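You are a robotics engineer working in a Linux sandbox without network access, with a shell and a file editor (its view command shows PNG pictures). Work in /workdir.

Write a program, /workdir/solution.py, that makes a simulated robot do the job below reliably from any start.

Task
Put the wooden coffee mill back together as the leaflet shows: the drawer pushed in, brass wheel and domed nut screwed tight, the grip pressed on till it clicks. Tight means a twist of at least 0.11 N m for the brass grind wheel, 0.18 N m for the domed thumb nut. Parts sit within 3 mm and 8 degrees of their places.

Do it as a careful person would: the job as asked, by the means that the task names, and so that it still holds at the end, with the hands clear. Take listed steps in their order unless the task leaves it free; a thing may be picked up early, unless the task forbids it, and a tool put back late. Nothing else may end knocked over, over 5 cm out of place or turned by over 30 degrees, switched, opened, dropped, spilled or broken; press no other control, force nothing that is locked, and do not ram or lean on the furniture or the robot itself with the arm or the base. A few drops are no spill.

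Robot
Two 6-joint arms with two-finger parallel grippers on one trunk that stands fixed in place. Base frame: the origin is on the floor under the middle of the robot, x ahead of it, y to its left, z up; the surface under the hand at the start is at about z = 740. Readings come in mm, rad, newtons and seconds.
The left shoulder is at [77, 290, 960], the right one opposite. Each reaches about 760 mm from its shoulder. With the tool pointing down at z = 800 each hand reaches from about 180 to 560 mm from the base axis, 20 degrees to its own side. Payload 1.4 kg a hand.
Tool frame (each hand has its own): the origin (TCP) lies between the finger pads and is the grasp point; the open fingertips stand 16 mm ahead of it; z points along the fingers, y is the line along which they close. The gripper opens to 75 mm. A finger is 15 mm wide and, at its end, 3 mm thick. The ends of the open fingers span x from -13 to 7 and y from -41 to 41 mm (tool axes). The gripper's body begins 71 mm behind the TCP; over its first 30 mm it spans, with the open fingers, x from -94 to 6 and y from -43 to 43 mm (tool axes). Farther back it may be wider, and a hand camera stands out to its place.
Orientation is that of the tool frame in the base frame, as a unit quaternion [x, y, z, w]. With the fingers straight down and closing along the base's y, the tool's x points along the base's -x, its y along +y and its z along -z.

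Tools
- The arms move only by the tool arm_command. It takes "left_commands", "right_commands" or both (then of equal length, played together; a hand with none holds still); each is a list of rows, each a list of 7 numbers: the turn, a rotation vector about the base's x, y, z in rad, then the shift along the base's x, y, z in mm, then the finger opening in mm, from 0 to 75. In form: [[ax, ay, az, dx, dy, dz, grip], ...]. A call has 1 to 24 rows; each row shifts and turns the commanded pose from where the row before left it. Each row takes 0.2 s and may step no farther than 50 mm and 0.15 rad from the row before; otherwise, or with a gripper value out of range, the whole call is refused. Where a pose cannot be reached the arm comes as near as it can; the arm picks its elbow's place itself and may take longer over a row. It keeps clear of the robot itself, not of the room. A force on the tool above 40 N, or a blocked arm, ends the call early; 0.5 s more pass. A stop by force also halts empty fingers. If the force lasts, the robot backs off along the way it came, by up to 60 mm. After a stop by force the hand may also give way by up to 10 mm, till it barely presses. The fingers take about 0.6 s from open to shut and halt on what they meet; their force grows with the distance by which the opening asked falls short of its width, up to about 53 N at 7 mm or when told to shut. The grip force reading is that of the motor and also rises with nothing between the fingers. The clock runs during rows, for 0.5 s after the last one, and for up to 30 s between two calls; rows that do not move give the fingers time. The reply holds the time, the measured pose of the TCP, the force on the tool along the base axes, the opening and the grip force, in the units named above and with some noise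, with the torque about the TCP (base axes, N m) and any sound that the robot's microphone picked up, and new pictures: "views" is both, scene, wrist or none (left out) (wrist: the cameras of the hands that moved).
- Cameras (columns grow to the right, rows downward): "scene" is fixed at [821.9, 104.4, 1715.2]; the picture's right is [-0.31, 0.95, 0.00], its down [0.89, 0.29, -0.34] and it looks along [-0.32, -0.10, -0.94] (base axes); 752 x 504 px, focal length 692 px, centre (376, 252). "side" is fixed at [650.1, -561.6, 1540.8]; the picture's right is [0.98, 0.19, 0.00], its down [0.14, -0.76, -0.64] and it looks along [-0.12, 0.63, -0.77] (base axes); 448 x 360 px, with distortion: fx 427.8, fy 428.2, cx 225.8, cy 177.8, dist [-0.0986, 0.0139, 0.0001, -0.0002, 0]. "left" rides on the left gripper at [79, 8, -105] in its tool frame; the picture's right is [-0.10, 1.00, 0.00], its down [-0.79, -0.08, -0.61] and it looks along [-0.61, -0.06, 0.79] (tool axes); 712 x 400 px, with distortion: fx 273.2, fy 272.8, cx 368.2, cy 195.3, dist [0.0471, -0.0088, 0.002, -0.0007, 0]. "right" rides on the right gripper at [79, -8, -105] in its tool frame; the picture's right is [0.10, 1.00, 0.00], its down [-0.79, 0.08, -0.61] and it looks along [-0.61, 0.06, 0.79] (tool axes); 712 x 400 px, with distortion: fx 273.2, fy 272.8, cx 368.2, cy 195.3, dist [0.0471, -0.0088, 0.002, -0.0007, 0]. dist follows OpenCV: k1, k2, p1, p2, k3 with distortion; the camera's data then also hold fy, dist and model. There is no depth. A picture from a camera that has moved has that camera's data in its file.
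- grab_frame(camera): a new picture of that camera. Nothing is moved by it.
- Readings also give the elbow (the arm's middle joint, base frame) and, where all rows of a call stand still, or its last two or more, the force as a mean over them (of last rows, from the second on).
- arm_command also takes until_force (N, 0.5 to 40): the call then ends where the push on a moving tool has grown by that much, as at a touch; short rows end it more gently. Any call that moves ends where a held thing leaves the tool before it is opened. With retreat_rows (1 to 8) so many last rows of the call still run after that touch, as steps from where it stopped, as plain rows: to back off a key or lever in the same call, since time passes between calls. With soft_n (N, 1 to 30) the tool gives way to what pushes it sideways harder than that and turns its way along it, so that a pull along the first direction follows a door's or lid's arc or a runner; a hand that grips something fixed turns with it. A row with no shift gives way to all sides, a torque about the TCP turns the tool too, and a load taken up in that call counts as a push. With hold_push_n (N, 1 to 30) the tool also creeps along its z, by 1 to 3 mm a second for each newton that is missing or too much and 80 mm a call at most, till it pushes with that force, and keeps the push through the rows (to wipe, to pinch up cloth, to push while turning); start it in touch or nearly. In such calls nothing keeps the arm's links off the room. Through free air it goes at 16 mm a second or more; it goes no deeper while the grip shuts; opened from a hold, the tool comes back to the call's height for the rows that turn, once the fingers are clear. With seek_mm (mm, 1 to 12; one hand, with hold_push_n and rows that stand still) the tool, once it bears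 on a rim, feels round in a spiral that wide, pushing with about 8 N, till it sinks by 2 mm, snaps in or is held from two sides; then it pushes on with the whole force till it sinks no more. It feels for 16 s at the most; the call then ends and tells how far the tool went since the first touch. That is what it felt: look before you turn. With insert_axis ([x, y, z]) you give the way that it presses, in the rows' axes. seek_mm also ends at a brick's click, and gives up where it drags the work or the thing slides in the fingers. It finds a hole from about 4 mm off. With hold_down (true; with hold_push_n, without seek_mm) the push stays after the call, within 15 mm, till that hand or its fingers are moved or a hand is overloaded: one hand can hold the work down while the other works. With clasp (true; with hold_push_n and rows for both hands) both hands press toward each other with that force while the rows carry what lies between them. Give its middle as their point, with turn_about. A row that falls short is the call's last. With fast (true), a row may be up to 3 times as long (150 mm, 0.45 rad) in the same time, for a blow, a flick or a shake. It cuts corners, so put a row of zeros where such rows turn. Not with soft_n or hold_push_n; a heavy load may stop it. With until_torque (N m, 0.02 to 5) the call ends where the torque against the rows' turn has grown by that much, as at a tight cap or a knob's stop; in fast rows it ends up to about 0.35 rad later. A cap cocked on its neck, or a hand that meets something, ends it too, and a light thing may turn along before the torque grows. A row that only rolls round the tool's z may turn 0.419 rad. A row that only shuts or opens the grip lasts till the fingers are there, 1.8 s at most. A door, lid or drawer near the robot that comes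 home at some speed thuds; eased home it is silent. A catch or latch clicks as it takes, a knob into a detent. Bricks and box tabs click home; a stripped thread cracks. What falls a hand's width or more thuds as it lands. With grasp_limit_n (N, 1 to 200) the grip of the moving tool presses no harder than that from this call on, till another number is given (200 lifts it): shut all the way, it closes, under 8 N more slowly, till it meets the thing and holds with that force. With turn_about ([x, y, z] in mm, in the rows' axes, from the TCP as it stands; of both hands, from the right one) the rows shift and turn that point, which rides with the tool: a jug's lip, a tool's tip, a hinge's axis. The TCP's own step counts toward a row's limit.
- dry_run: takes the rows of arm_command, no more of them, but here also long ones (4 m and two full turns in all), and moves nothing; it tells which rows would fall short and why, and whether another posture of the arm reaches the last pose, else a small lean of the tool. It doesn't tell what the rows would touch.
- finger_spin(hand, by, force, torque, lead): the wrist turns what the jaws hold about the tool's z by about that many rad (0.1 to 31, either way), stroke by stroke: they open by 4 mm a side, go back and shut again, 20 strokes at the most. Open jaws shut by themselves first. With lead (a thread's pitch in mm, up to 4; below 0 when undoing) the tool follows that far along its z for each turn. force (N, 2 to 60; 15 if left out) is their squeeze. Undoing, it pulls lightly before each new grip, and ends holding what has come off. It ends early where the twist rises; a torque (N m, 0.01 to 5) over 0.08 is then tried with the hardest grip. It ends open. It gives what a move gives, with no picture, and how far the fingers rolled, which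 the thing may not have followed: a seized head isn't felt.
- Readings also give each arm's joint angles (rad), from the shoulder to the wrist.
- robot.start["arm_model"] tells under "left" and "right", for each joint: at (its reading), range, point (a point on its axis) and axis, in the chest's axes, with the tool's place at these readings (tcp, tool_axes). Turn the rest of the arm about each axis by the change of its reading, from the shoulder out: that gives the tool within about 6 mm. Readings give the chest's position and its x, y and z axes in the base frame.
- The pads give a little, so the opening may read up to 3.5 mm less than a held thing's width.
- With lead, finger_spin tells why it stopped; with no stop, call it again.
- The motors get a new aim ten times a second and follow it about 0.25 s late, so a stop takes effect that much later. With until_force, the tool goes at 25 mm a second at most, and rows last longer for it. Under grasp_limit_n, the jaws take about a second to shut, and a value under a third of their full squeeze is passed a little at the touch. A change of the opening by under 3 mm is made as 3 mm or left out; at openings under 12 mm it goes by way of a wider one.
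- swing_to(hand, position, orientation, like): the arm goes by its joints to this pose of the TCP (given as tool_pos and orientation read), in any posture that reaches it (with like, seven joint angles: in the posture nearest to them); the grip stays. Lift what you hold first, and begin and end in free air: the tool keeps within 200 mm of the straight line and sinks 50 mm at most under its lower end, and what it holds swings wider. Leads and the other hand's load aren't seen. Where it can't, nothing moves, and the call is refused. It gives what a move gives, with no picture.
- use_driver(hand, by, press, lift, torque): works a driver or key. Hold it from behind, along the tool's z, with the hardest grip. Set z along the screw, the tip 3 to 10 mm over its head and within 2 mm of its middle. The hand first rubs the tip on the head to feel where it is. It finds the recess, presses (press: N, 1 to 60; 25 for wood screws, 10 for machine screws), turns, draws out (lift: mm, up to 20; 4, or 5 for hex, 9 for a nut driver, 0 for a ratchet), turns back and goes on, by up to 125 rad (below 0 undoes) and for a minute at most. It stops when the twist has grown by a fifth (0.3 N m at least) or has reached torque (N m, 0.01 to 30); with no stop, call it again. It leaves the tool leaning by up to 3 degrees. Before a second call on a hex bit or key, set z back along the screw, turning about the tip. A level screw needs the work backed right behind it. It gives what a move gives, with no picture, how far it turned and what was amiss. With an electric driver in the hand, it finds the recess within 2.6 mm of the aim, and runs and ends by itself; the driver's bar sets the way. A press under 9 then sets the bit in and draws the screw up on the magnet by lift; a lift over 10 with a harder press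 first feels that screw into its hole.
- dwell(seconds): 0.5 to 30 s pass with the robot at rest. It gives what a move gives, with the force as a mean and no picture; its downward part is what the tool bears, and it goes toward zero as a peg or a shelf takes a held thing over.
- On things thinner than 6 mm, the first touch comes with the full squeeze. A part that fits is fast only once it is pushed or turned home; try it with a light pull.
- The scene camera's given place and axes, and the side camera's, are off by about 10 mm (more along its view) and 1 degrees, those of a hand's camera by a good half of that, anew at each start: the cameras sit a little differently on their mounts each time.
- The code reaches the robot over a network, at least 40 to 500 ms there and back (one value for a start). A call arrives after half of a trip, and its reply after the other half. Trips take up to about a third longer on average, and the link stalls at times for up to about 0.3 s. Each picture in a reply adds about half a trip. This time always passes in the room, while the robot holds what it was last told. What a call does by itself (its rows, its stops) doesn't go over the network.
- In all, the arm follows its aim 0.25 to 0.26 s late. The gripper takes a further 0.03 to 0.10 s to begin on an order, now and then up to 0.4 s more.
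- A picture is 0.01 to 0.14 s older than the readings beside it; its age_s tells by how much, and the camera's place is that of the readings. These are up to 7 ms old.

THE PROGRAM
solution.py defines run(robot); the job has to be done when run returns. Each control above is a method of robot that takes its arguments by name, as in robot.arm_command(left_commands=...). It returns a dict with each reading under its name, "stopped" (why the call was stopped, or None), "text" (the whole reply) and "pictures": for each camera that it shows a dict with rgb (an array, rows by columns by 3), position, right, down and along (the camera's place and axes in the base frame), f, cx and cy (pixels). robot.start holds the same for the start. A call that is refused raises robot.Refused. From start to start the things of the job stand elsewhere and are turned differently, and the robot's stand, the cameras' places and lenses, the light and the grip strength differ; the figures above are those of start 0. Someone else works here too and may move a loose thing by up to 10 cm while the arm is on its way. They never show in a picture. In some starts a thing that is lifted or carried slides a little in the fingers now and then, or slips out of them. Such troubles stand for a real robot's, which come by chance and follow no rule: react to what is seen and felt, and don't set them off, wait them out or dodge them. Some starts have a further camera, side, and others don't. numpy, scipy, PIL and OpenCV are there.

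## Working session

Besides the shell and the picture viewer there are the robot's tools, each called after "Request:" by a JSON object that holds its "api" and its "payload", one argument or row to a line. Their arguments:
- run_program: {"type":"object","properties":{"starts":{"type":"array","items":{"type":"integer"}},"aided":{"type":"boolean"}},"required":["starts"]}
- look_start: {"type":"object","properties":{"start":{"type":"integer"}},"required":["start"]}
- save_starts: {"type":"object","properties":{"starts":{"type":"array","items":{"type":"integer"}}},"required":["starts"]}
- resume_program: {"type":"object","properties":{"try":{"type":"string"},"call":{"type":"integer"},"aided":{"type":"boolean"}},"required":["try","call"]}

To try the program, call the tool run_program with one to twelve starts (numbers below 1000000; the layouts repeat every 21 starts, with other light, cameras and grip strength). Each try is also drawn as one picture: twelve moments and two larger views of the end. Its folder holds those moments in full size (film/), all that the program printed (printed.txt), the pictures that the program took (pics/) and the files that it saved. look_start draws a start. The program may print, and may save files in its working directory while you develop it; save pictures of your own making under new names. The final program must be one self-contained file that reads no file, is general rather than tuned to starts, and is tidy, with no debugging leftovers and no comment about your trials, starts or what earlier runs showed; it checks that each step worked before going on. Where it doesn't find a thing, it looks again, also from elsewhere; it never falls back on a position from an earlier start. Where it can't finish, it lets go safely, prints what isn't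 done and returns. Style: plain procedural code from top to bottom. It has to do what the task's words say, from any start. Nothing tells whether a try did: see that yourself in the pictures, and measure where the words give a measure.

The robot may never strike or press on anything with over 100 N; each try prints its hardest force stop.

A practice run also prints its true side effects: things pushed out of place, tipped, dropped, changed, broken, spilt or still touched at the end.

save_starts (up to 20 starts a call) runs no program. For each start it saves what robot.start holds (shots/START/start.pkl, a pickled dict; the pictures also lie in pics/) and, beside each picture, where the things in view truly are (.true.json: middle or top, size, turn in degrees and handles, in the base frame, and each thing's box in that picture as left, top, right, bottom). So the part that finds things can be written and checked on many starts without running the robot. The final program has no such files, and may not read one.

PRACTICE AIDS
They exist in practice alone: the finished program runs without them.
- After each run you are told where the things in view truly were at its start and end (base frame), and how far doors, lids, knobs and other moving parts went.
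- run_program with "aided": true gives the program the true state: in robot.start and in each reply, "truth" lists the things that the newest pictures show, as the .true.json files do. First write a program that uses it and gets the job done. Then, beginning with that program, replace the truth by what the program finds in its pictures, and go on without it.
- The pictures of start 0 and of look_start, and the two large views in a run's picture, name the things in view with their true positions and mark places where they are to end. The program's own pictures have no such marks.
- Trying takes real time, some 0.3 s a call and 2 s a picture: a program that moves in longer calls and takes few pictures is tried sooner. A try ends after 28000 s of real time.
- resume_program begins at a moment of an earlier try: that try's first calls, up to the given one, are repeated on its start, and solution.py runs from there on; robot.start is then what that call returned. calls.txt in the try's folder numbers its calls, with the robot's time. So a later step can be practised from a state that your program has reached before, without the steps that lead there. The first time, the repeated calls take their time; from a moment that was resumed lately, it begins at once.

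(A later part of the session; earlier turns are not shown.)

```bash
cd /workdir/dev; cat p/3_vision.py p/4_calib.py
```

```text
# ---------------------------------------------------------------- seeing

def to_pixels(view, points):
    """Pixel places of points given in the camera's axes."""
    depth = np.maximum(points[..., 2], 1.0)
    x, y = np.clip(points[..., 0] / depth, -2, 2), np.clip(points[..., 1] / depth, -1.3, 1.3)
    (k1, k2, p1, p2, k3), lens = view["dist"], view["lens"]
    r = x * x + y * y
    gain = 1 + r * (k1 + r * (k2 + r * k3))
    return np.stack([lens[0, 0] * (x * gain + 2 * p1 * x * y + p2 * (r + 2 * x * x)) + lens[0, 2],
                     lens[1, 1] * (y * gain + p1 * (r + 2 * y * y) + 2 * p2 * x * y) + lens[1, 2]], -1)


def to_rays(view, pixels):
    """Directions, in the camera's axes, in which these pixels look."""
    flat = cv2.undistortPointsIter(np.asarray(pixels, float)[:, None], view["lens"], view["dist"], None, None, (3, 20, 1e-9))
    return np.c_[flat[:, 0], np.ones(len(flat))]


def values_at(image, pixels):
    """The values of the nearest pixels."""
    column, row = np.moveaxis(np.rint(pixels).astype(int), -1, 0)
    return image[np.clip(row, 0, image.shape[0] - 1), np.clip(column, 0, image.shape[1] - 1)]


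def hidden(points, triangles):
    """Which points lie behind one of the triangles; all in the camera's axes."""
    a, b, c = triangles[:, 0], triangles[:, 1], triangles[:, 2]
    volume = (a * np.cross(b, c)).sum(1)
    a, b, c, volume = (values[volume < -1e-3] for values in (a, b, c, volume))
    u, v, w = ((np.cross(p, q) / volume[:, None]) @ points.T for p, q in ((b, c), (c, a), (a, b)))
    return ((u >= 0) & (v >= 0) & (w >= 0) & (u + v + w > 1 + 0.7 / np.linalg.norm(points, axis=1))).any(0)


def outline(view, shape, place, screens=(), cell=3.0):
    """Indices of the edge points of a shape that the camera sees; place takes the shape to the camera's axes."""
    eye = -place[:3, 3] @ place[:3, :3]
    facing = np.einsum("nkj,nj->nk", shape["normals"], eye - shape["points"]) > 0
    index = np.r_[np.where(facing[:, 0] != facing[:, 1])[0], np.where(shape["sharp"] & facing.all(1))[0]]
    points = apply(place, shape["points"][index])
    pixels = to_pixels(view, points)
    keep = np.where((points[:, 2] > 25) & values_at(view["free"], pixels).astype(bool))[0]
    keep = keep[np.unique((pixels[keep] // cell) @ [1, 4096], return_index=True)[1]]
    for triangles in (apply(place, shape["triangles"]), *screens):
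        keep = keep[~hidden(points[keep], triangles)]
    return index[keep]


def edge_frame(view, points, along):
    """Pixel places and unit normals, in the picture, of edge points given in the camera's axes."""
    pixels = to_pixels(view, points)
    run = to_pixels(view, points + 0.1 * along) - pixels
    run /= np.linalg.norm(run, axis=-1, keepdims=True) + 1e-9
    return pixels, np.stack([-run[..., 1], run[..., 0]], -1)


def find_edges(view, pixels, normals, reach):
    """Distance along each normal to the likeliest edge in the picture, and how clear that edge is (0 to 1)."""
    steps = np.arange(-np.ceil(reach) - 1.5, np.ceil(reach) + 1.6, 0.5)
    runs = np.array([-1.2, 0, 1.2])[:, None] * (normals[:, ::-1] * [1, -1])[:, None]
    grid = (pixels[:, None] + steps[:, None] * normals[:, None])[:, :, None] + runs[:, None]
    samples = cv2.remap(view["image"], grid.reshape(len(pixels), -1, 2).astype(np.float32), None, cv2.INTER_LINEAR,
                        borderMode=cv2.BORDER_REPLICATE)
    profile = samples.reshape(len(pixels), len(steps), 3, 3).mean(2)
    slope = np.linalg.norm(profile[:, 2:] - profile[:, :-2], axis=-1)
    before, here, after = slope[:, :-2], slope[:, 1:-1], slope[:, 2:]
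    clear = ((here >= after) & (here > before)) * here ** 2 / (here ** 2 + 9.0 ** 2)
    row, best = np.arange(len(pixels)), (clear * here ** 0.25 * np.exp(-(steps[2:-2] / reach) ** 2)).argmax(1)
    between = np.clip((after - before) / (2 * here - before - after + 1e-6), -1, 1)[row, best]
    return steps[best + 2] + 0.25 * between, clear[row, best]


def edge_rows(view, shape, pose, index, reach):
    """For edge points of a shape: where they are in the room, the picture's offset there, its rate per mm and its weight."""
    place = np.linalg.inv(view["pose"]) @ pose
    points = apply(place, shape["points"][index])
    pixels, normals = edge_frame(view, points, shape["along"][index] @ place[:3, :3].T)
    offset, clear = find_edges(view, pixels, normals, reach)
    rate = ((to_pixels(view, points[:, None] + 0.01 * view["pose"][:3, :3]) - pixels[:, None]) * normals[:, None]).sum(-1) / 0.01
    return apply(pose, shape["points"][index]), offset, rate, clear / (1 + (offset / (0.4 * reach)) ** 2)


def camera_pose(picture):
    left, _, right = np.linalg.svd(np.column_stack([picture["right"], picture["down"], picture["along"]]))
    return pose_of(left @ right, picture["position"])


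def finger_poses(tool, gap):
    return {side: tool @ upright([0, side * gap / 2, 0]) for side in FINGERS}


def blot(mask, view, points, margin):
    """Blanks the part of a picture mask that these room points span."""
    local = apply(np.linalg.inv(view["pose"]), points)
    hull = cv2.convexHull(np.rint(to_pixels(view, local[local[:, 2] > 5])).astype(np.int32))
    if hull is not None:
        cv2.fillConvexPoly(mask, hull, 0)
        cv2.polylines(mask, [hull], True, 0, 2 * margin)


def view_of(camera, picture):
    """A picture with what the arms read when it was taken."""
    rgb = np.ascontiguousarray(picture["rgb"][..., :3])
    view = {"camera": camera, "rgb": rgb, "image": cv2.GaussianBlur(rgb, (0, 0), 0.6),
            "lens": np.array([[picture["f"], 0, picture["cx"] - 0.5], [0, picture.get("fy", picture["f"]), picture["cy"] - 0.5], [0, 0, 1]]),
            "dist": np.array(picture.get("dist", np.zeros(5)), float), "arms": {hand: (*posture(hand), gap_of(hand)) for hand in SIDE}}
    if camera not in SIDE:
        view["slack"] = SCENE_SLACK / (15 if camera in LINK else 1)
        return placed_view(view, LINK.get(camera, camera_pose(picture)))
    view["joints"], view["lag"], view["gap"], view["slack"] = *view["arms"][camera], POSE_SLACK
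    return placed_view(view, true_tool(camera, view["joints"], view["lag"]) @ eye_of(camera))


def placed_view(view, pose):
    """A view with its camera at this pose, and with the robot's own body masked out."""
    view = {**view, "pose": pose, "free": np.pad(np.ones(np.subtract(view["rgb"].shape[:2], 8), np.uint8), 4), "fingers": {}}
    view.pop("slope", None)
    for hand, (joints, lag, gap) in view["arms"].items():
        if hand == view["camera"]:
            tool = view["tool"] = pose @ np.linalg.inv(eye_of(hand))
            blot(view["free"], view, apply(tool, slab([(52, 62, -92), (52, 62, -60)], -42)[0]), 5)
        else:
            tool = true_tool(hand, joints, lag)
            centres, radii = arm_balls(hand, link_joints(hand, tool)[None], np.zeros((0, 4)))
            centres = apply(np.linalg.inv(pose), centres[0])
            for centre, pixel, radius in zip(centres, to_pixels(view, centres), radii):
                if centre[2] > radius:
                    cv2.circle(view["free"], np.rint(pixel).astype(int), int(view["lens"][0, 0] * (radius + 4) / centre[2]), 0, -1)
        view["fingers"][hand] = [apply(place, FINGERS[side]["triangles"]) for side, place in finger_poses(tool, gap).items()]
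    return view


def eye_of(hand):
    """The hand camera's pose in the axes of the fingers."""
    return np.linalg.inv(ARM[hand]["fingers"]) @ mount_of(hand, ARM[hand]["errors"])


def look(camera):
    return view_of(camera, LINK["robot"].grab_frame(camera=camera)["pictures"][camera])


def seen_edges(view, name, pose, others, cell=3.0):
    """The outline of a thing, less what the fingers and the other things cover."""
    to_camera = np.linalg.inv(view["pose"])
    sight = pose[:3, 3] - view["pose"][:3, 3]
    screens = [triangles for pair in view["fingers"].values() for triangles in pair]
    for other, other_pose in others.items():
        offset = other_pose[:3, 3] - view["pose"][:3, 3]
        aside = np.linalg.norm(offset - sight * np.clip(offset @ sight / (sight @ sight), 0, 1))
        if other != name and aside < EXTENT[name] + EXTENT[other]:
            screens.append(apply(other_pose, SHAPES[other]["triangles"]))
    return outline(view, SHAPES[name], to_camera @ pose, [apply(to_camera, triangles) for triangles in screens], cell)


def fit(views, poses, spreads, reaches):
    """Moves things, and the cameras within their slack, till the things' outlines lie on the pictures' edges.

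    What is mounted goes along with the mill. Returns the new poses, for each thing the share of its outline that lies
    on an edge and that outline's length, and the cameras' poses.
    """
    names, views = list(poses), [dict(view) for view in views]
    members = [(i, name, np.eye(4)) for i, name in enumerate(names)]
    members += [(names.index(MILL), name, np.linalg.inv(WORLD[MILL]) @ WORLD[name]) for name in MOUNTED if MILL in poses and name not in poses]
    first = np.array([*poses.values(), *(view["pose"] for view in views)])
    trust = 1 / np.concatenate([spreads[name] * [1, 1, 1, 1, 1, 0.01 if spins_freely(name, poses[name]) else 1] for name in names]
                               + [view["slack"] for view in views]) ** 2
    now, edges = first, {}
    for turn, reach in enumerate(reaches):
        system, pull = np.diag(trust), -trust * step_between(first, now).ravel()
        placed = {**WORLD, **{name: now[i] @ relative for i, name, relative in members}}
        on_edge, total = np.zeros(len(names)), np.zeros(len(names))
        for k, view in enumerate(views, len(names)):
            view["pose"] = now[k]
            for i, name, _ in members:
                if turn % 2 == 0:
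                    edges[k, name] = seen_edges(view, name, placed[name], placed)
                if len(edges[k, name]) < 4:
                    continue
                points, offset, rate, weight = edge_rows(view, SHAPES[name], placed[name], edges[k, name], reach)
                rows = np.c_[rate, np.cross(points - now[i, :3, 3], rate), -rate, -np.cross(points - now[k, :3, 3], rate)]
                where = np.r_[6 * i:6 * i + 6, 6 * k:6 * k + 6]
                system[np.ix_(where, where)] += rows.T @ (rows * weight[:, None]) / EDGE_NOISE ** 2
                pull[where] += rows.T @ (weight * offset) / EDGE_NOISE ** 2
                on_edge[i] += (weight > 0.12).sum()
                total[i] += len(weight)
        now = nudged(now, np.linalg.solve(system, pull).reshape(-1, 6))
    return dict(zip(names, now)), {name: (on_edge[i] / max(total[i], 1), total[i]) for i, name in enumerate(names)}, now[len(names):]


def slope_map(view, mask):
    """Per pixel, the doubled direction of the picture's edge there, scaled by how clear that edge is."""
    smooth = cv2.GaussianBlur(view["rgb"].astype(np.float32), (0, 0), 1.0)
    across, down = (cv2.Sobel(smooth, -1, *way) / 8 for way in ((1, 0), (0, 1)))
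    terms = np.dstack([(across ** 2 - down ** 2).sum(2), 2 * (across * down).sum(2)])
    return (terms * (mask / ((across ** 2 + down ** 2).sum(2) + 16))[..., None]).astype(np.float16)


def sampled(view, image, points, shifts):
    """For each shift of some room points, what an image of the view holds where they come to lie; yields it in parts."""
    to_camera = np.linalg.inv(view["pose"])
    for part in np.array_split(shifts, len(shifts) * len(points) // 60000 + 1):
        yield values_at(image, to_pixels(view, apply(to_camera, points) + (part @ to_camera[:3, :3].T)[:, None]))


def edge_score(view, name, pose, shifts, others):
    """For each shift of a thing: how much of its outline runs along edges, and that outline's length."""
    index = seen_edges(view, name, pose, others, 4.0)
    if not len(index):
        return np.zeros(len(shifts)), 0
    if "slope" not in view:
        view["slope"] = slope_map(view, view["free"])
    index = index[::len(index) // 160 + 1]
    place, points = np.linalg.inv(view["pose"]) @ pose, SHAPES[name]["points"][index]
    x, y = edge_frame(view, apply(place, points), SHAPES[name]["along"][index] @ place[:3, :3].T)[1].T
    return np.concatenate([np.maximum(slope[..., 0] * (x * x - y * y) + slope[..., 1] * 2 * x * y, 0).sum(1)
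                           for slope in sampled(view, view["slope"], apply(pose, points), shifts)]), len(index)


def grid(span, step, heights=(0,)):
    line = np.arange(-np.ceil(span / step), np.ceil(span / step) + 1) * step
    return np.stack(np.meshgrid(line, line, heights), -1).reshape(-1, 3)


def best_place(views, name, poses, shifts):
    """Of some poses of a thing, each with some shifts, the one whose outline the pictures bear out best."""
    scores = []
    for pose in poses:
        parts = [edge_score(view, name, pose, shifts, WORLD) for view in views]
        scores.append(sum(score for score, _ in parts) / (sum(count for _, count in parts) + 10))
    which, shift = np.unravel_index(np.argmax(scores), np.shape(scores))
    return shifted(poses[which], shifts[shift]), scores[which][shift]


def best_turn(views, name, pose, most=20):
    """The turn of a thing about its own axis, by at most so many degrees, that the pictures bear out best."""
    return best_place(views, name, pose @ upright(np.zeros(3), np.arange(-most, most + 1) * DEGREE), np.zeros((1, 3)))[0]


# ---------------------------------------------------------------- calibration

def picture_features(view):
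    """Distinct points of a picture, as directions from the camera, and their descriptors."""
    sift = cv2.SIFT_create(1500, 3, 0.02, 10, 1.6, enable_precise_upscale=True)
    mask = view["free"].copy()
    for triangles in view["fingers"][view["camera"]]:
        blot(mask, view, triangles.reshape(-1, 3), 20)
    keys, words = sift.detectAndCompute(cv2.cvtColor(view["rgb"], cv2.COLOR_RGB2GRAY), mask)
    if words is None:
        return np.zeros((0, 2)), np.zeros((0, 128), np.float32)
    return to_rays(view, np.array([key.pt for key in keys]))[:, :2], np.sqrt(words / words.sum(1, keepdims=True))


def point_tracks(views):
    """Points seen in three pictures or more: each sighting's picture, point and direction."""
    features = [picture_features(view) for view in views]
    first = np.r_[0, np.cumsum([len(rays) for rays, _ in features])]
    pairs = []
    for i, j in zip(*np.tril_indices(len(views), -1)):
        (rays_i, words_i), (rays_j, words_j) = features[i], features[j]
        if min(len(rays_i), len(rays_j)) < 20:
            continue
        likeness = words_i @ words_j.T
        rows, best = np.arange(len(rays_i)), likeness.argmax(1)
        mutual, top = likeness.argmax(0)[best] == rows, likeness[rows, best]
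        likeness[rows, best] = 0
        rows = rows[mutual & (1 - top < 0.56 * (1 - likeness.max(1)))]
        if len(rows) < 15:
            continue
        found, agrees = cv2.findEssentialMat(rays_i[rows], rays_j[best[rows]], np.eye(3), cv2.USAC_MAGSAC, 0.999, 0.003)
        if found is not None and (agrees > 0).sum() >= 14:
            rows = rows[agrees[:, 0] > 0]
            pairs.append([first[i] + rows, first[j] + best[rows]])
    if not pairs:
        raise Trouble("the hand cameras see too little to be calibrated")
    pairs = np.concatenate(pairs, axis=1)
    count, point = connected_components(sparse.coo_matrix((np.ones(pairs.shape[1]), pairs), (first[-1],) * 2), False)
    picture = np.repeat(np.arange(len(views)), np.diff(first))
    sightings = np.bincount(point)
    pictures = np.bincount(np.unique(np.c_[point, picture], axis=0)[:, 0], minlength=count)
    keep = ((sightings >= 3) & (sightings == pictures))[point]
    return picture[keep], np.unique(point[keep], return_inverse=True)[1], np.vstack([rays for rays, _ in features])[keep]


def summed(index, values, count):
    total = np.zeros((count,) + values.shape[1:])
    np.add.at(total, index, values)
    return total


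def modelled_cameras(views, errors):
    """The cameras' poses for the arms' errors, and how they change with these."""
    poses, slopes = [], np.zeros((len(views), 6, 2, errors.shape[1]))
    for k, view in enumerate(views):
        hand, which = view["camera"], list(SIDE).index(view["camera"])
        varied = errors[which] + 1e-5 * np.eye(errors.shape[1] + 1, errors.shape[1])
        links = view["joints"] + joint_error(varied, gravity_load(hand, view["joints"]), view["lag"])
        pose = base_of(hand, varied) @ chain(hand, links)[0] @ mount_of(hand, varied)
        poses.append(pose[-1])
        slopes[k, :, which] = step_between(pose[-1], pose[:-1]).T / 1e-5
    return np.array(poses), slopes.reshape(6 * len(views), -1)


def calibrate(views):
    """Finds both arms' errors by bundle adjustment; returns how many points of each picture agree with them."""
    picture, point, seen = point_tracks(views)
    count, size = point.max() + 1, len(views)
    usual, variance = np.tile(USUAL_ERRORS, 2), np.tile(ERROR_SPREAD, 2) ** 2
    errors = usual.copy()
    poses = modelled_cameras(views, errors.reshape(2, -1))[0]
    middle = poses[:, :3, 3].mean(0)

    # Points are kept as unit 4-vectors, so that far ones do no harm.
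    eyes = (poses[picture, :3, 3] - middle) / 300
    rays = np.einsum("nij,nj->ni", poses[picture, :3, :3], np.c_[seen, np.ones(len(seen))])
    rays /= np.linalg.norm(rays, axis=1, keepdims=True)
    across = np.eye(3) - rays[:, :, None] * rays[:, None]
    meeting = np.linalg.solve(summed(point, across, count) + 1e-9 * np.eye(3), summed(point, across @ eyes[..., None], count))[..., 0]
    eye, ray = (summed(point, v, count) / np.bincount(point)[:, None] for v in (eyes, rays))
    depth = ((meeting - eye) * ray).sum(1, keepdims=True)
    points = np.c_[eye + ray * np.where(depth < 0.3, 7, np.minimum(depth, 10)), np.ones(count)]

    for turn in range(36):
        points /= np.linalg.norm(points, axis=1, keepdims=True)
        tangent = np.swapaxes(np.linalg.svd(points[:, None])[2][:, 1:], 1, 2)
        eyes, axes, nearness = (poses[picture, :3, 3] - middle) / 300, poses[picture, :3, :3], points[point, 3:]
        sight = points[point, :3] - nearness * eyes
        local = np.einsum("nji,nj->ni", axes, sight)
        depth = np.maximum(local[:, 2:], 1e-3)
        miss = 273 * (local[:, :2] / depth - seen)
        slope = np.concatenate([np.broadcast_to(np.eye(2), (len(seen), 2, 2)), -(local[:, :2] / depth)[..., None]], 2)
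        slope = 273 / depth[..., None] * slope @ np.swapaxes(axes, 1, 2)
        by_pose = np.concatenate([-slope * nearness[..., None] / 300, np.cross(slope, sight[:, None])], 2)
        by_point = np.concatenate([slope, -slope @ eyes[..., None]], 2) @ tangent[point]
        distance = np.linalg.norm(miss, axis=1)
        weight = (local[:, 2] > 1e-3) / (1 + (distance / max(0.5, 30 * 0.8 ** turn)) ** 2) ** (1 if turn < 26 else 2) / 0.4 ** 2
        pose_rows, point_rows = (np.swapaxes(v, 1, 2) * weight[:, None, None] for v in (by_pose, by_point))
        point_system = summed(point, point_rows @ by_point, count)
        damping = 1 + 1e-4 * (turn < 28) * np.trace(point_system, axis1=1, axis2=2)
        point_inverse = np.linalg.inv(point_system + np.eye(3) * damping[:, None, None])
        point_pull = summed(point, point_rows @ miss[..., None], count)
        coupling = np.zeros((size, 6, count, 3))
        coupling[picture, :, point] = pose_rows @ by_point
        coupling = coupling.reshape(6 * size, count, 3)
        reduced = np.einsum("anj,njk->ank", coupling, point_inverse, optimize=True).reshape(6 * size, -1)
        system = linalg.block_diag(*summed(picture, pose_rows @ by_pose, size)) - reduced @ coupling.reshape(6 * size, -1).T
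        pull = summed(picture, pose_rows @ miss[..., None], size).ravel() - reduced @ point_pull.ravel()

        # The arm model ties the cameras together; its errors follow from where the cameras come to lie.
        modelled, slopes = modelled_cameras(views, errors.reshape(2, -1))
        tie = np.linalg.inv(slopes * variance @ slopes.T + np.diag(np.tile(POSE_SLACK, size) ** 2))
        stray = step_between(modelled, poses).ravel() + slopes @ (errors - usual)
        step = -np.linalg.solve(system + tie, pull + tie @ stray)
        errors = usual + variance * (slopes.T @ tie @ (stray + step))
        poses = nudged(poses, step.reshape(size, 6))
        move = -point_inverse @ (point_pull + np.tensordot(step, coupling, 1)[..., None])
        points += (tangent @ move)[..., 0] * np.minimum(1, 0.2 / (np.linalg.norm(move, axis=1) + 1e-9))

    for hand, found in zip(SIDE, errors.reshape(2, -1)):
        ARM[hand].update(errors=found, base=base_of(hand, found))
    for view, pose in zip(views, poses):
        view["pose"] = pose
    return np.bincount(picture[distance < 1], minlength=size)
```

```bash
cd /workdir/dev; cat p/5_motion.py p/6_survey.py
```

```text
# ---------------------------------------------------------------- keeping clear

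def hand_balls(hand, gap, load=None):
    """Balls (x, y, z, radius) in the tool's axes that cover the fingers and what they hold."""
    balls = [(x, side * (gap / 2 + thick), z, thick + 0.5) for side in (1, -1)
             for back, thick, z in ((-8, 1.2, 14), (-14, 2, 7), (-19, 2.6, -1), (-24, 3.5, -11), (-29, 5.5, -23), (-36, 8.5, -38), (-48, 11.5, -55))
             for x in np.linspace(back, 6 - thick, 4)]
    if load is not None:
        name, hold = load
        points = SHAPES[name]["points"]
        points = points[np.unique(points // (EXTENT[name] / 4) @ [1, 99, 9999], return_index=True)[1]]
        balls += [(*point, 0.0) for point in apply(hold, points)]
    return np.array(balls)


def arm_balls(hand, links, balls):
    """Centres and radii of these balls on the tool, and of further ones that cover the arm, for each row of joints."""
    tool, (root, knee, bend, cuff, palm, under) = chain(hand, links)
    body = ([(x, 0, -72, 10) for x in (-20, -36, -52)] + [(x, y, -86, 17) for x in (-9, -44, -79) for y in (-31, 0, 31)]
            + [(-44, 0, z, 33) for z in (-110, -135, -160, -180)])
    camera = ([(x, 6 * SIDE[hand], -124, 9) for x in (0, 20, 40, 60)] + [(83, 8 * SIDE[hand], -123, 14)]
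              + [(x, y + 8 * SIDE[hand], z, 2) for x, z in ((99.5, -123), (87.5, -108)) for y in (-9, 9)])
    balls, tool = np.r_[balls, body, camera], tool @ ARM[hand]["fingers"]
    upper, fore = np.linspace(0.35, 1, 13)[:, None], np.linspace(0.15, 1, 11)[:, None]
    centres = np.concatenate([balls[:, :3] @ np.swapaxes(tool[:, :3, :3], 1, 2) + tool[:, None, :3, 3],
                              root[:, None] + upper * (knee - root)[:, None], bend[:, None] + fore * (cuff - bend)[:, None],
                              np.stack([(5 * root + knee) / 6, knee, cuff, palm - 55 * under, cuff - 45 * under], 1)], 1)
    return apply(ARM[hand]["base"], centres), np.r_[balls[:, 3], np.full(13, 30.5), np.full(11, 29), 40, 45, 42, 38, 30]


def solids_of(name, pose):
    return [(pose @ local, half, rounding) for local, half, rounding in SOLIDS[name]]


def solids_but(*names):
    """The solids of all things but these, and of the places that are not this job's."""
    return KEEP_OUT + [solid for name, pose in WORLD.items() if name not in names for solid in solids_of(name, pose)]


def distance_to(solids, points):
    """How far each point lies outside of the nearest solid."""
    nearest = np.full(points.shape[:-1], np.inf)
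    for pose, half, rounding in solids:
        x, y, z = np.moveaxis(abs((points - pose[:3, 3]) @ pose[:3, :3]) - half + [rounding, rounding, 0], -1, 0)
        flat = np.hypot(np.maximum(x, 0), np.maximum(y, 0)) + np.minimum(np.maximum(x, y), 0) - rounding
        nearest = np.minimum(nearest, np.hypot(np.maximum(flat, 0), np.maximum(z, 0)) + np.minimum(np.maximum(flat, z), 0))
    return nearest


def clearance(hand, links, balls, solids, both=True):
    """The least distance from the arm to the solids, the table and the other arm, for each row of joints.

    The fingers and their load may come down to the table.
    """
    centres, radii = arm_balls(hand, links, balls)
    room = np.minimum(distance_to(solids, centres), centres[..., 2] - TABLE + 8 * (np.arange(len(radii)) < len(balls))) - radii
    if both:
        other = OTHER[hand]
        others, other_radii = arm_balls(other, link_joints(other, tool_now(other))[None], hand_balls(other, gap_of(other))[1::4])
        apart = cdist(centres.reshape(-1, 3), others[0]) - other_radii
        room = np.minimum(room, apart.min(1).reshape(room.shape) - radii - 6)
    return room.min(1)


def room_for(hand, tools, balls, solids, both=True):
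    """The clearance at true tool poses, of any array shape; -100 where the arm does not reach."""
    links = link_joints(hand, tools.reshape(-1, 4, 4))
    left = range_left(hand, links)
    room, within = np.full(len(links), -100.0), np.where(left > 0)[0]
    for part in np.array_split(within, len(within) // 400 + 1):
        if len(part):
            room[part] = np.minimum(clearance(hand, links[part], balls, solids, both), 4 + 200 * left[part])
    return room.reshape(tools.shape[:-2])


def route(hand, goal, margin, gap):
    """Corners of a way in joint space from where the arm is to the goal's joints."""
    arm = ARM[hand]
    balls, solids = hand_balls(hand, gap, arm["load"]), solids_but(*(arm["load"] or ())[:1])
    start = link_joints(hand, tool_now(hand))
    ends = np.array([start, goal])
    end_room = np.minimum(clearance(hand, ends, balls, solids), margin) - 1

    def passable(a, b):
        links = a + (b - a) * np.linspace(0, 1, int(abs(b - a).max() / 0.025) + 2)[:, None]
        needed = np.minimum((end_room + 50 * abs(links[:, None] - ends).max(2)).min(1), margin)
        return (clearance(hand, links, balls, solids) >= needed).all()

    random = np.random.default_rng(0)
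    trees, way = ([[start]], [[goal]]), [start, goal] if passable(start, goal) else None
    for turn in range(1500):
        if way:
            break
        near, far = trees[turn % 2], trees[1 - turn % 2]
        wander = 0.15 + turn / 600
        corner = near[random.integers(len(near))][-1] + wander * (random.normal(0, [0.5, 1, 1, 1, 0.6, 0.6]) - [0, 0.6, 0, 0, 0, 0])
        branch = min(near, key=lambda path: abs(path[-1] - corner).sum())
        if range_left(hand, corner) > 0 and clearance(hand, corner[None], balls, solids)[0] > margin and passable(branch[-1], corner):
            near.append(branch + [corner])
            for other in sorted(far, key=lambda path: abs(path[-1] - corner).sum())[:2]:
                if not way and passable(corner, other[-1]):
                    way = (near[-1] + other[::-1])[::1 - 2 * (turn % 2)]
    if not way:
        raise Trouble(f"the {hand} arm finds no free way")
    corners = way[:1]
    while len(way) > 1:
        way = way[next(k for k in range(len(way) - 1, 0, -1) if k == 1 or passable(way[0], way[k])):]
        corners.append(way[0])
    return corners


# ---------------------------------------------------------------- moving

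def read_pose(hand):
    reading = LINK["reading"]
    return pose_of(Rotation.from_quat(reading[hand + "_orientation"]).as_matrix(), reading[hand + "_tool_pos"])


def posture(hand):
    """The motors' angles, and by how much they trail their aim."""
    joints = unchain(hand, read_pose(hand))
    return joints, unchain(hand, ARM[hand]["aim"]) - joints


def tool_now(hand):
    return true_tool(hand, *posture(hand))


def gap_of(hand):
    return float(np.clip(LINK["reading"][hand + "_finger_gap"], 0, 75))


def force_on(hand):
    reading = LINK["reading"]
    return np.array(reading.get(hand + "_mean force", reading[hand + "_force"]), float)


def send(hand, aims, opening=None, rest=1, **options):
    """Sets the fingers, plays a row of commanded poses and rests for some rows; returns why it was stopped, if it was."""
    arm, steps = ARM[hand], []
    if opening is not None:
        arm["opening"], steps = float(np.clip(opening, 0, 75)), [np.zeros(6)]
    for aim in aims:
        # The robot takes shifts in tenths of a millimetre.
        steps.append(np.rint(step_between(arm["aim"], aim) * ROW_GRAIN) / ROW_GRAIN)
        arm["aim"] = nudged(arm["aim"], steps[-1])
    # A stretched arm goes on swinging for a while.
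    rest += 5 * (unchain(hand, arm["aim"])[2] < 0.85)
    rows = np.array([[*step[3:], *step[:3], arm["opening"]] for step in steps + [np.zeros(6)] * rest])
    for part in np.array_split(rows, -(-len(rows) // 24)):
        LINK["reading"] = LINK["robot"].arm_command(**{hand + "_commands": part.tolist()}, **options)
        LINK["heard"] += str(LINK["reading"].get("heard", ""))
        stopped = LINK["reading"]["stopped"] or next((key for key in LINK["reading"] if "out of reach" in key), None)
        if stopped:
            arm["aim"] = read_pose(hand)
            break
    if arm["load"]:
        name, hold = arm["load"]
        WORLD[name] = tool_now(hand) @ hold
        if gap_of(hand) < arm["held"] - 4:
            arm["load"] = None
            forget(name)
            raise Trouble(f"the {name} slipped out of the fingers")
    return stopped


def paced(hand, aims, pace):
    """Picks poses along a fine row of joint angles: they ease in and out, and no step is much longer than pace (mm)."""
    poses = chain(hand, np.clip(aims, JOINT_LOW, JOINT_HIGH))[0]
    steps = step_between(poses[:-1], poses[1:])
    turns = np.maximum(np.linalg.norm(steps[:, 3:], axis=1), abs(np.diff(aims, axis=0)).max(1))
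    length = np.r_[0, np.cumsum(np.maximum(np.linalg.norm(steps[:, :3], axis=1) / pace, turns / min(0.11, 0.02 * pace)) + 1e-9)]
    count = int(np.ceil(length[-1] + min(2.5, 2 * length[-1])))
    speed = np.minimum(np.minimum(np.arange(1, count + 1), np.arange(count, 0, -1)), 3)
    at = np.interp(np.cumsum(speed) / speed.sum() * length[-1], length, np.arange(len(poses)))
    index = np.minimum(at.astype(int), len(steps) - 1)
    return nudged(poses[index], steps[index] * (at - index)[:, None])


def between(start, end, count=12):
    return nudged(start, np.linspace(0, 1, count)[:, None] * step_between(start, end))


def aims_for(hand, tools, push=None):
    """The motors' angles for true poses, led by what it takes to bear the load and to push (N, N m) at the tool."""
    arm = ARM[hand]
    motors = motor_joints(hand, link_joints(hand, tools))
    wrench = np.r_[0, 0, WEIGHT.get(arm["load"][0], 0) if arm["load"] else 0, 0, 0, 0] + (0 if push is None else push)
    return motors + (jacobian(hand, motors) @ wrench[..., None])[..., 0] / STIFFNESS


def follow(hand, tools, pace=20.0, push=None, **options):
    """Moves through a fine row of true poses, which begins where the tool is."""
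    aims = aims_for(hand, tools, push)
    aims += FRICTION * np.clip(np.gradient(aims, axis=0) * len(aims) / (2 * FRICTION), -1, 1)
    aims += np.linspace(1, 0, len(aims))[:, None] * (unchain(hand, ARM[hand]["aim"]) - aims[0])
    return send(hand, paced(hand, aims, pace), **options)


def glide(hand, tool, pace=15.0, **options):
    return follow(hand, between(tool_now(hand), tool), pace, **options)


def travel(hand, tool, pace=32.0, margin=14.0, **options):
    """Goes to a true pose by a free way."""
    corners = route(hand, link_joints(hand, tool), margin, options.get("opening", gap_of(hand)))
    for a, b in zip(corners, corners[1:]):
        if follow(hand, ARM[hand]["base"] @ chain(hand, np.linspace(a, b, 40))[0] @ ARM[hand]["fingers"], pace, **options):
            raise Trouble(f"the {hand} arm was stopped on its way")


def settle(hand, tool, flat=0.6, high=1.0, tries=8):
    """Leads the motors till the soft arm rests at a true pose; returns whether it got there."""
    gain, last = np.ones(6), np.zeros(6)
    for attempt in range(tries + 1):
        now = tool_now(hand)
        miss = step_between(now, tool)
        if np.hypot(*miss[:2]) < flat and abs(miss[2]) < high and np.linalg.norm(miss[3:]) < 0.8 * DEGREE:
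            return True
        if attempt < tries:
            aim = unchain(hand, ARM[hand]["aim"])
            change = link_joints(hand, tool) - link_joints(hand, now)
            lead = aim - aims_for(hand, now)
            loose = np.clip(FRICTION - lead * np.sign(change), 0, 2 * FRICTION) * np.clip(change / (0.5 * FRICTION), -1, 1)
            gain, last = np.where(change * last < 0, 0.65 * gain, np.minimum(1.2 * gain, 1)), change
            send(hand, paced(hand, np.linspace(aim, aim + gain * (change + 0.7 * loose), 6), 15))
    return False


# ---------------------------------------------------------------- getting to know the room

def begin(robot):
    LINK.update(robot=robot, reading=robot.start, heard="")
    for hand in SIDE:
        ARM[hand] = {"mount": np.linalg.inv(read_pose(hand)) @ camera_pose(robot.start["pictures"][hand]),
                     "errors": USUAL_ERRORS, "base": base_of(hand, USUAL_ERRORS), "fingers": np.eye(4),
                     "aim": read_pose(hand), "opening": 75.0, "load": None, "held": 0.0}


def park(hand):
    rest = tool_pose([390, 400 * SIDE[hand], 1020], 0, 20 * DEGREE)
    if np.linalg.norm(step_between(tool_now(hand), rest)[:3]) > 30:
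        travel(hand, rest)


def watching(hand, eyes, target, pitches, turns=0.0):
    """Tool poses that put the hand's camera at these places, facing a target."""
    sight = target - eyes
    tools = tool_pose(np.zeros(3), np.arctan2(sight[:, 1], sight[:, 0]) + turns, pitches)
    return shifted(tools, eyes - tools[:, :3, :3] @ eye_of(hand)[:3, 3])


def calibration_views(hand, count=17):
    """Pictures of the work from postures that are as unlike as can be."""
    random, target = np.random.default_rng(1), WORLD[MILL][:3, 3] + 70 * UP
    eyes = random.uniform([370, 30, 830], [660, 340, 1060], (2500, 3)) * [1, SIDE[hand], 1]
    sight = target - eyes
    pitches = np.arctan2(np.hypot(*sight.T[:2]), -sight[:, 2]) + random.uniform(-38, -10, len(eyes)) * DEGREE
    tools = watching(hand, eyes, target, pitches, random.uniform(-0.45, 0.45, len(eyes)))
    tools = (tools @ upright(np.zeros(3), random.uniform(-0.25, 0.25, len(eyes))))[abs(pitches - 0.45) < 0.53]
    tools = tools[room_for(hand, tools, hand_balls(hand, 75), solids_but()) > 32]
    links = link_joints(hand, tools) * [1.5, 1, 1, 1, 1, 0.7]
    chosen = [0]
    while len(chosen) < count:
        chosen.append(int(cdist(links, links[chosen]).min(1).argmax()))
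    views, last = [], chosen[0]
    while chosen:
        last = chosen.pop(int(cdist(links[[last]], links[chosen]).argmin()))
        travel(hand, tools[last], margin=24, opening=(75, 45, 20)[len(views) % 3], rest=2)
        views.append(look(hand))
    park(hand)
    return views


def find_fingers(hand, views):
    """Finds where the fingers stand before the hand's camera."""
    fingers, camera = np.eye(4), mount_of(hand, ARM[hand]["errors"])
    trust = 1 / np.r_[1.5, 1.5, 1.5, np.full(3, 0.3 * DEGREE)] ** 2
    for reach in (6, 4, 3, 2, 1.5, 1.5):
        system, pull = np.diag(trust), -trust * step_between(np.eye(4), fingers)
        for view in views:
            view = {**view, "pose": camera}
            places = {side: np.linalg.inv(camera) @ pose for side, pose in finger_poses(fingers, view["gap"]).items()}
            for side, place in places.items():
                shape = {**FINGERS[side], "sharp": FINGERS[side]["sharp"] & False}
                index = outline(view, shape, place, [apply(places[-side], FINGERS[-side]["triangles"])])
                index = index[shape["points"][index, 2] > -35]
                if len(index) > 4:
                    points, offset, rate, weight = edge_rows(view, shape, camera @ place, index, reach)
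                    rows = np.c_[rate, np.cross(points, rate)]
                    system += rows.T @ (rows * weight[:, None]) / len(views)
                    pull += rows.T @ (weight * offset) / len(views)
        fingers = nudged(fingers, np.linalg.solve(system, pull))
    ARM[hand]["fingers"] = fingers


def calibrate_arms():
    """Calibrates both arms while the things' places are known only roughly; returns the pictures taken."""
    rough = [box(320, 450, TABLE, TABLE + 30, (610, 0)), post(95, TABLE, TABLE + 85, WORLD[MILL][:2, 3]),
             post(25, TABLE, TABLE + 195, WORLD[MILL][:2, 3])]
    KEEP_OUT.extend(rough)
    views = [view for hand in SIDE for view in calibration_views(hand)]
    del KEEP_OUT[-len(rough):]
    agreeing = calibrate(views)
    for hand in SIDE:
        own = [view for view in views if view["camera"] == hand]
        if sum(count > 25 for view, count in zip(views, agreeing) if view["camera"] == hand) < 9:
            raise Trouble(f"the {hand} arm could not be calibrated")
        find_fingers(hand, own)
    return [placed_view({**view, "slack": POSE_SLACK / 4}, view["pose"]) for view in views]


def level_on_mill(views):
    """Finds the mill in the hands' pictures and sets the room's frame level with its foot; returns the views in that frame."""
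    turned = WORLD[MILL] @ upright(np.zeros(3), np.arange(-1, 2) * 3 * DEGREE)
    mill, _ = best_place(views[::4], MILL, turned, grid(54, 3, np.arange(-12, 13, 4)))
    mill = fit(views[::2], {MILL: mill}, {MILL: np.r_[5, 5, 5, np.full(3, 2 * DEGREE)]}, (8, 6, 4, 3, 2, 2))[0][MILL]
    poses, quality, _ = fit(views, {MILL: mill}, {MILL: np.r_[5, 5, 5, np.full(3, 2 * DEGREE)]}, (3, 2, 1.5, 1.2))
    if quality[MILL][0] < 0.45:
        raise Trouble("the hand cameras do not find the mill")
    WORLD[MILL] = upright([*poses[MILL][:2, 3], TABLE], yaw_of(poses[MILL]))
    change = WORLD[MILL] @ np.linalg.inv(poses[MILL])
    for hand in SIDE:
        ARM[hand]["base"] = change @ ARM[hand]["base"]
    return [placed_view(view, change @ view["pose"]) for view in views]


def register(scene, views):
    """Finds from the known things where the scene camera truly is; returns its view from there."""
    poses, _, cameras = fit([scene] + views, dict(WORLD), dict.fromkeys(WORLD, STANDING), (8, 6, 4, 3, 2, 2, 1.5, 1.2))
    WORLD.update(poses)
    LINK["scene"] = cameras[0]
    return placed_view(scene, cameras[0])


def find_all(views, scene):
    """Finds the leaflet and the parts, the large ones first."""
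    seen, _ = best_place([scene], MILL, [WORLD[MILL]], grid(60, 1.5))
    scene = placed_view(scene, shifted(scene["pose"], WORLD[MILL][:3, 3] - seen[:3, 3]))
    WORLD[LEAFLET] = fit(views, {LEAFLET: find_leaflet(scene)}, {LEAFLET: STANDING}, (12, 9, 6, 4, 3, 2, 1.5, 1.2))[0][LEAFLET]
    for names, slack in ((EASIEST_FIRST[:4], 12), (EASIEST_FIRST[4:], 4)):
        scene = register(scene, views[::2])
        for name in names:
            for _, _, pose in candidates(name, [{**scene, "slack": SCENE_SLACK * slack / 60}], views, span=slack)[:1]:
                WORLD[name] = pose
    register(scene, views)


def survey():
    """Gets to know the arms, the cameras and the things on the table."""
    for hand in SIDE:
        glide(hand, tool_pose(tool_now(hand)[:3, 3] + [30, 0, 35], 0, 20 * DEGREE), 25)
    for hand in SIDE:
        park(hand)
    scene = look("scene")
    for _, pose in sightings(scene, MILL, count=1):
        WORLD[MILL], WORLD[LEAFLET] = pose, find_leaflet(scene)
    if MILL not in WORLD:
        raise Trouble("the mill is not seen")
    views = level_on_mill(calibrate_arms())
    find_all(views, look("scene"))
    WORLD[SPINDLE] = WORLD[MILL]
    MOUNTED.append(SPINDLE)
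```

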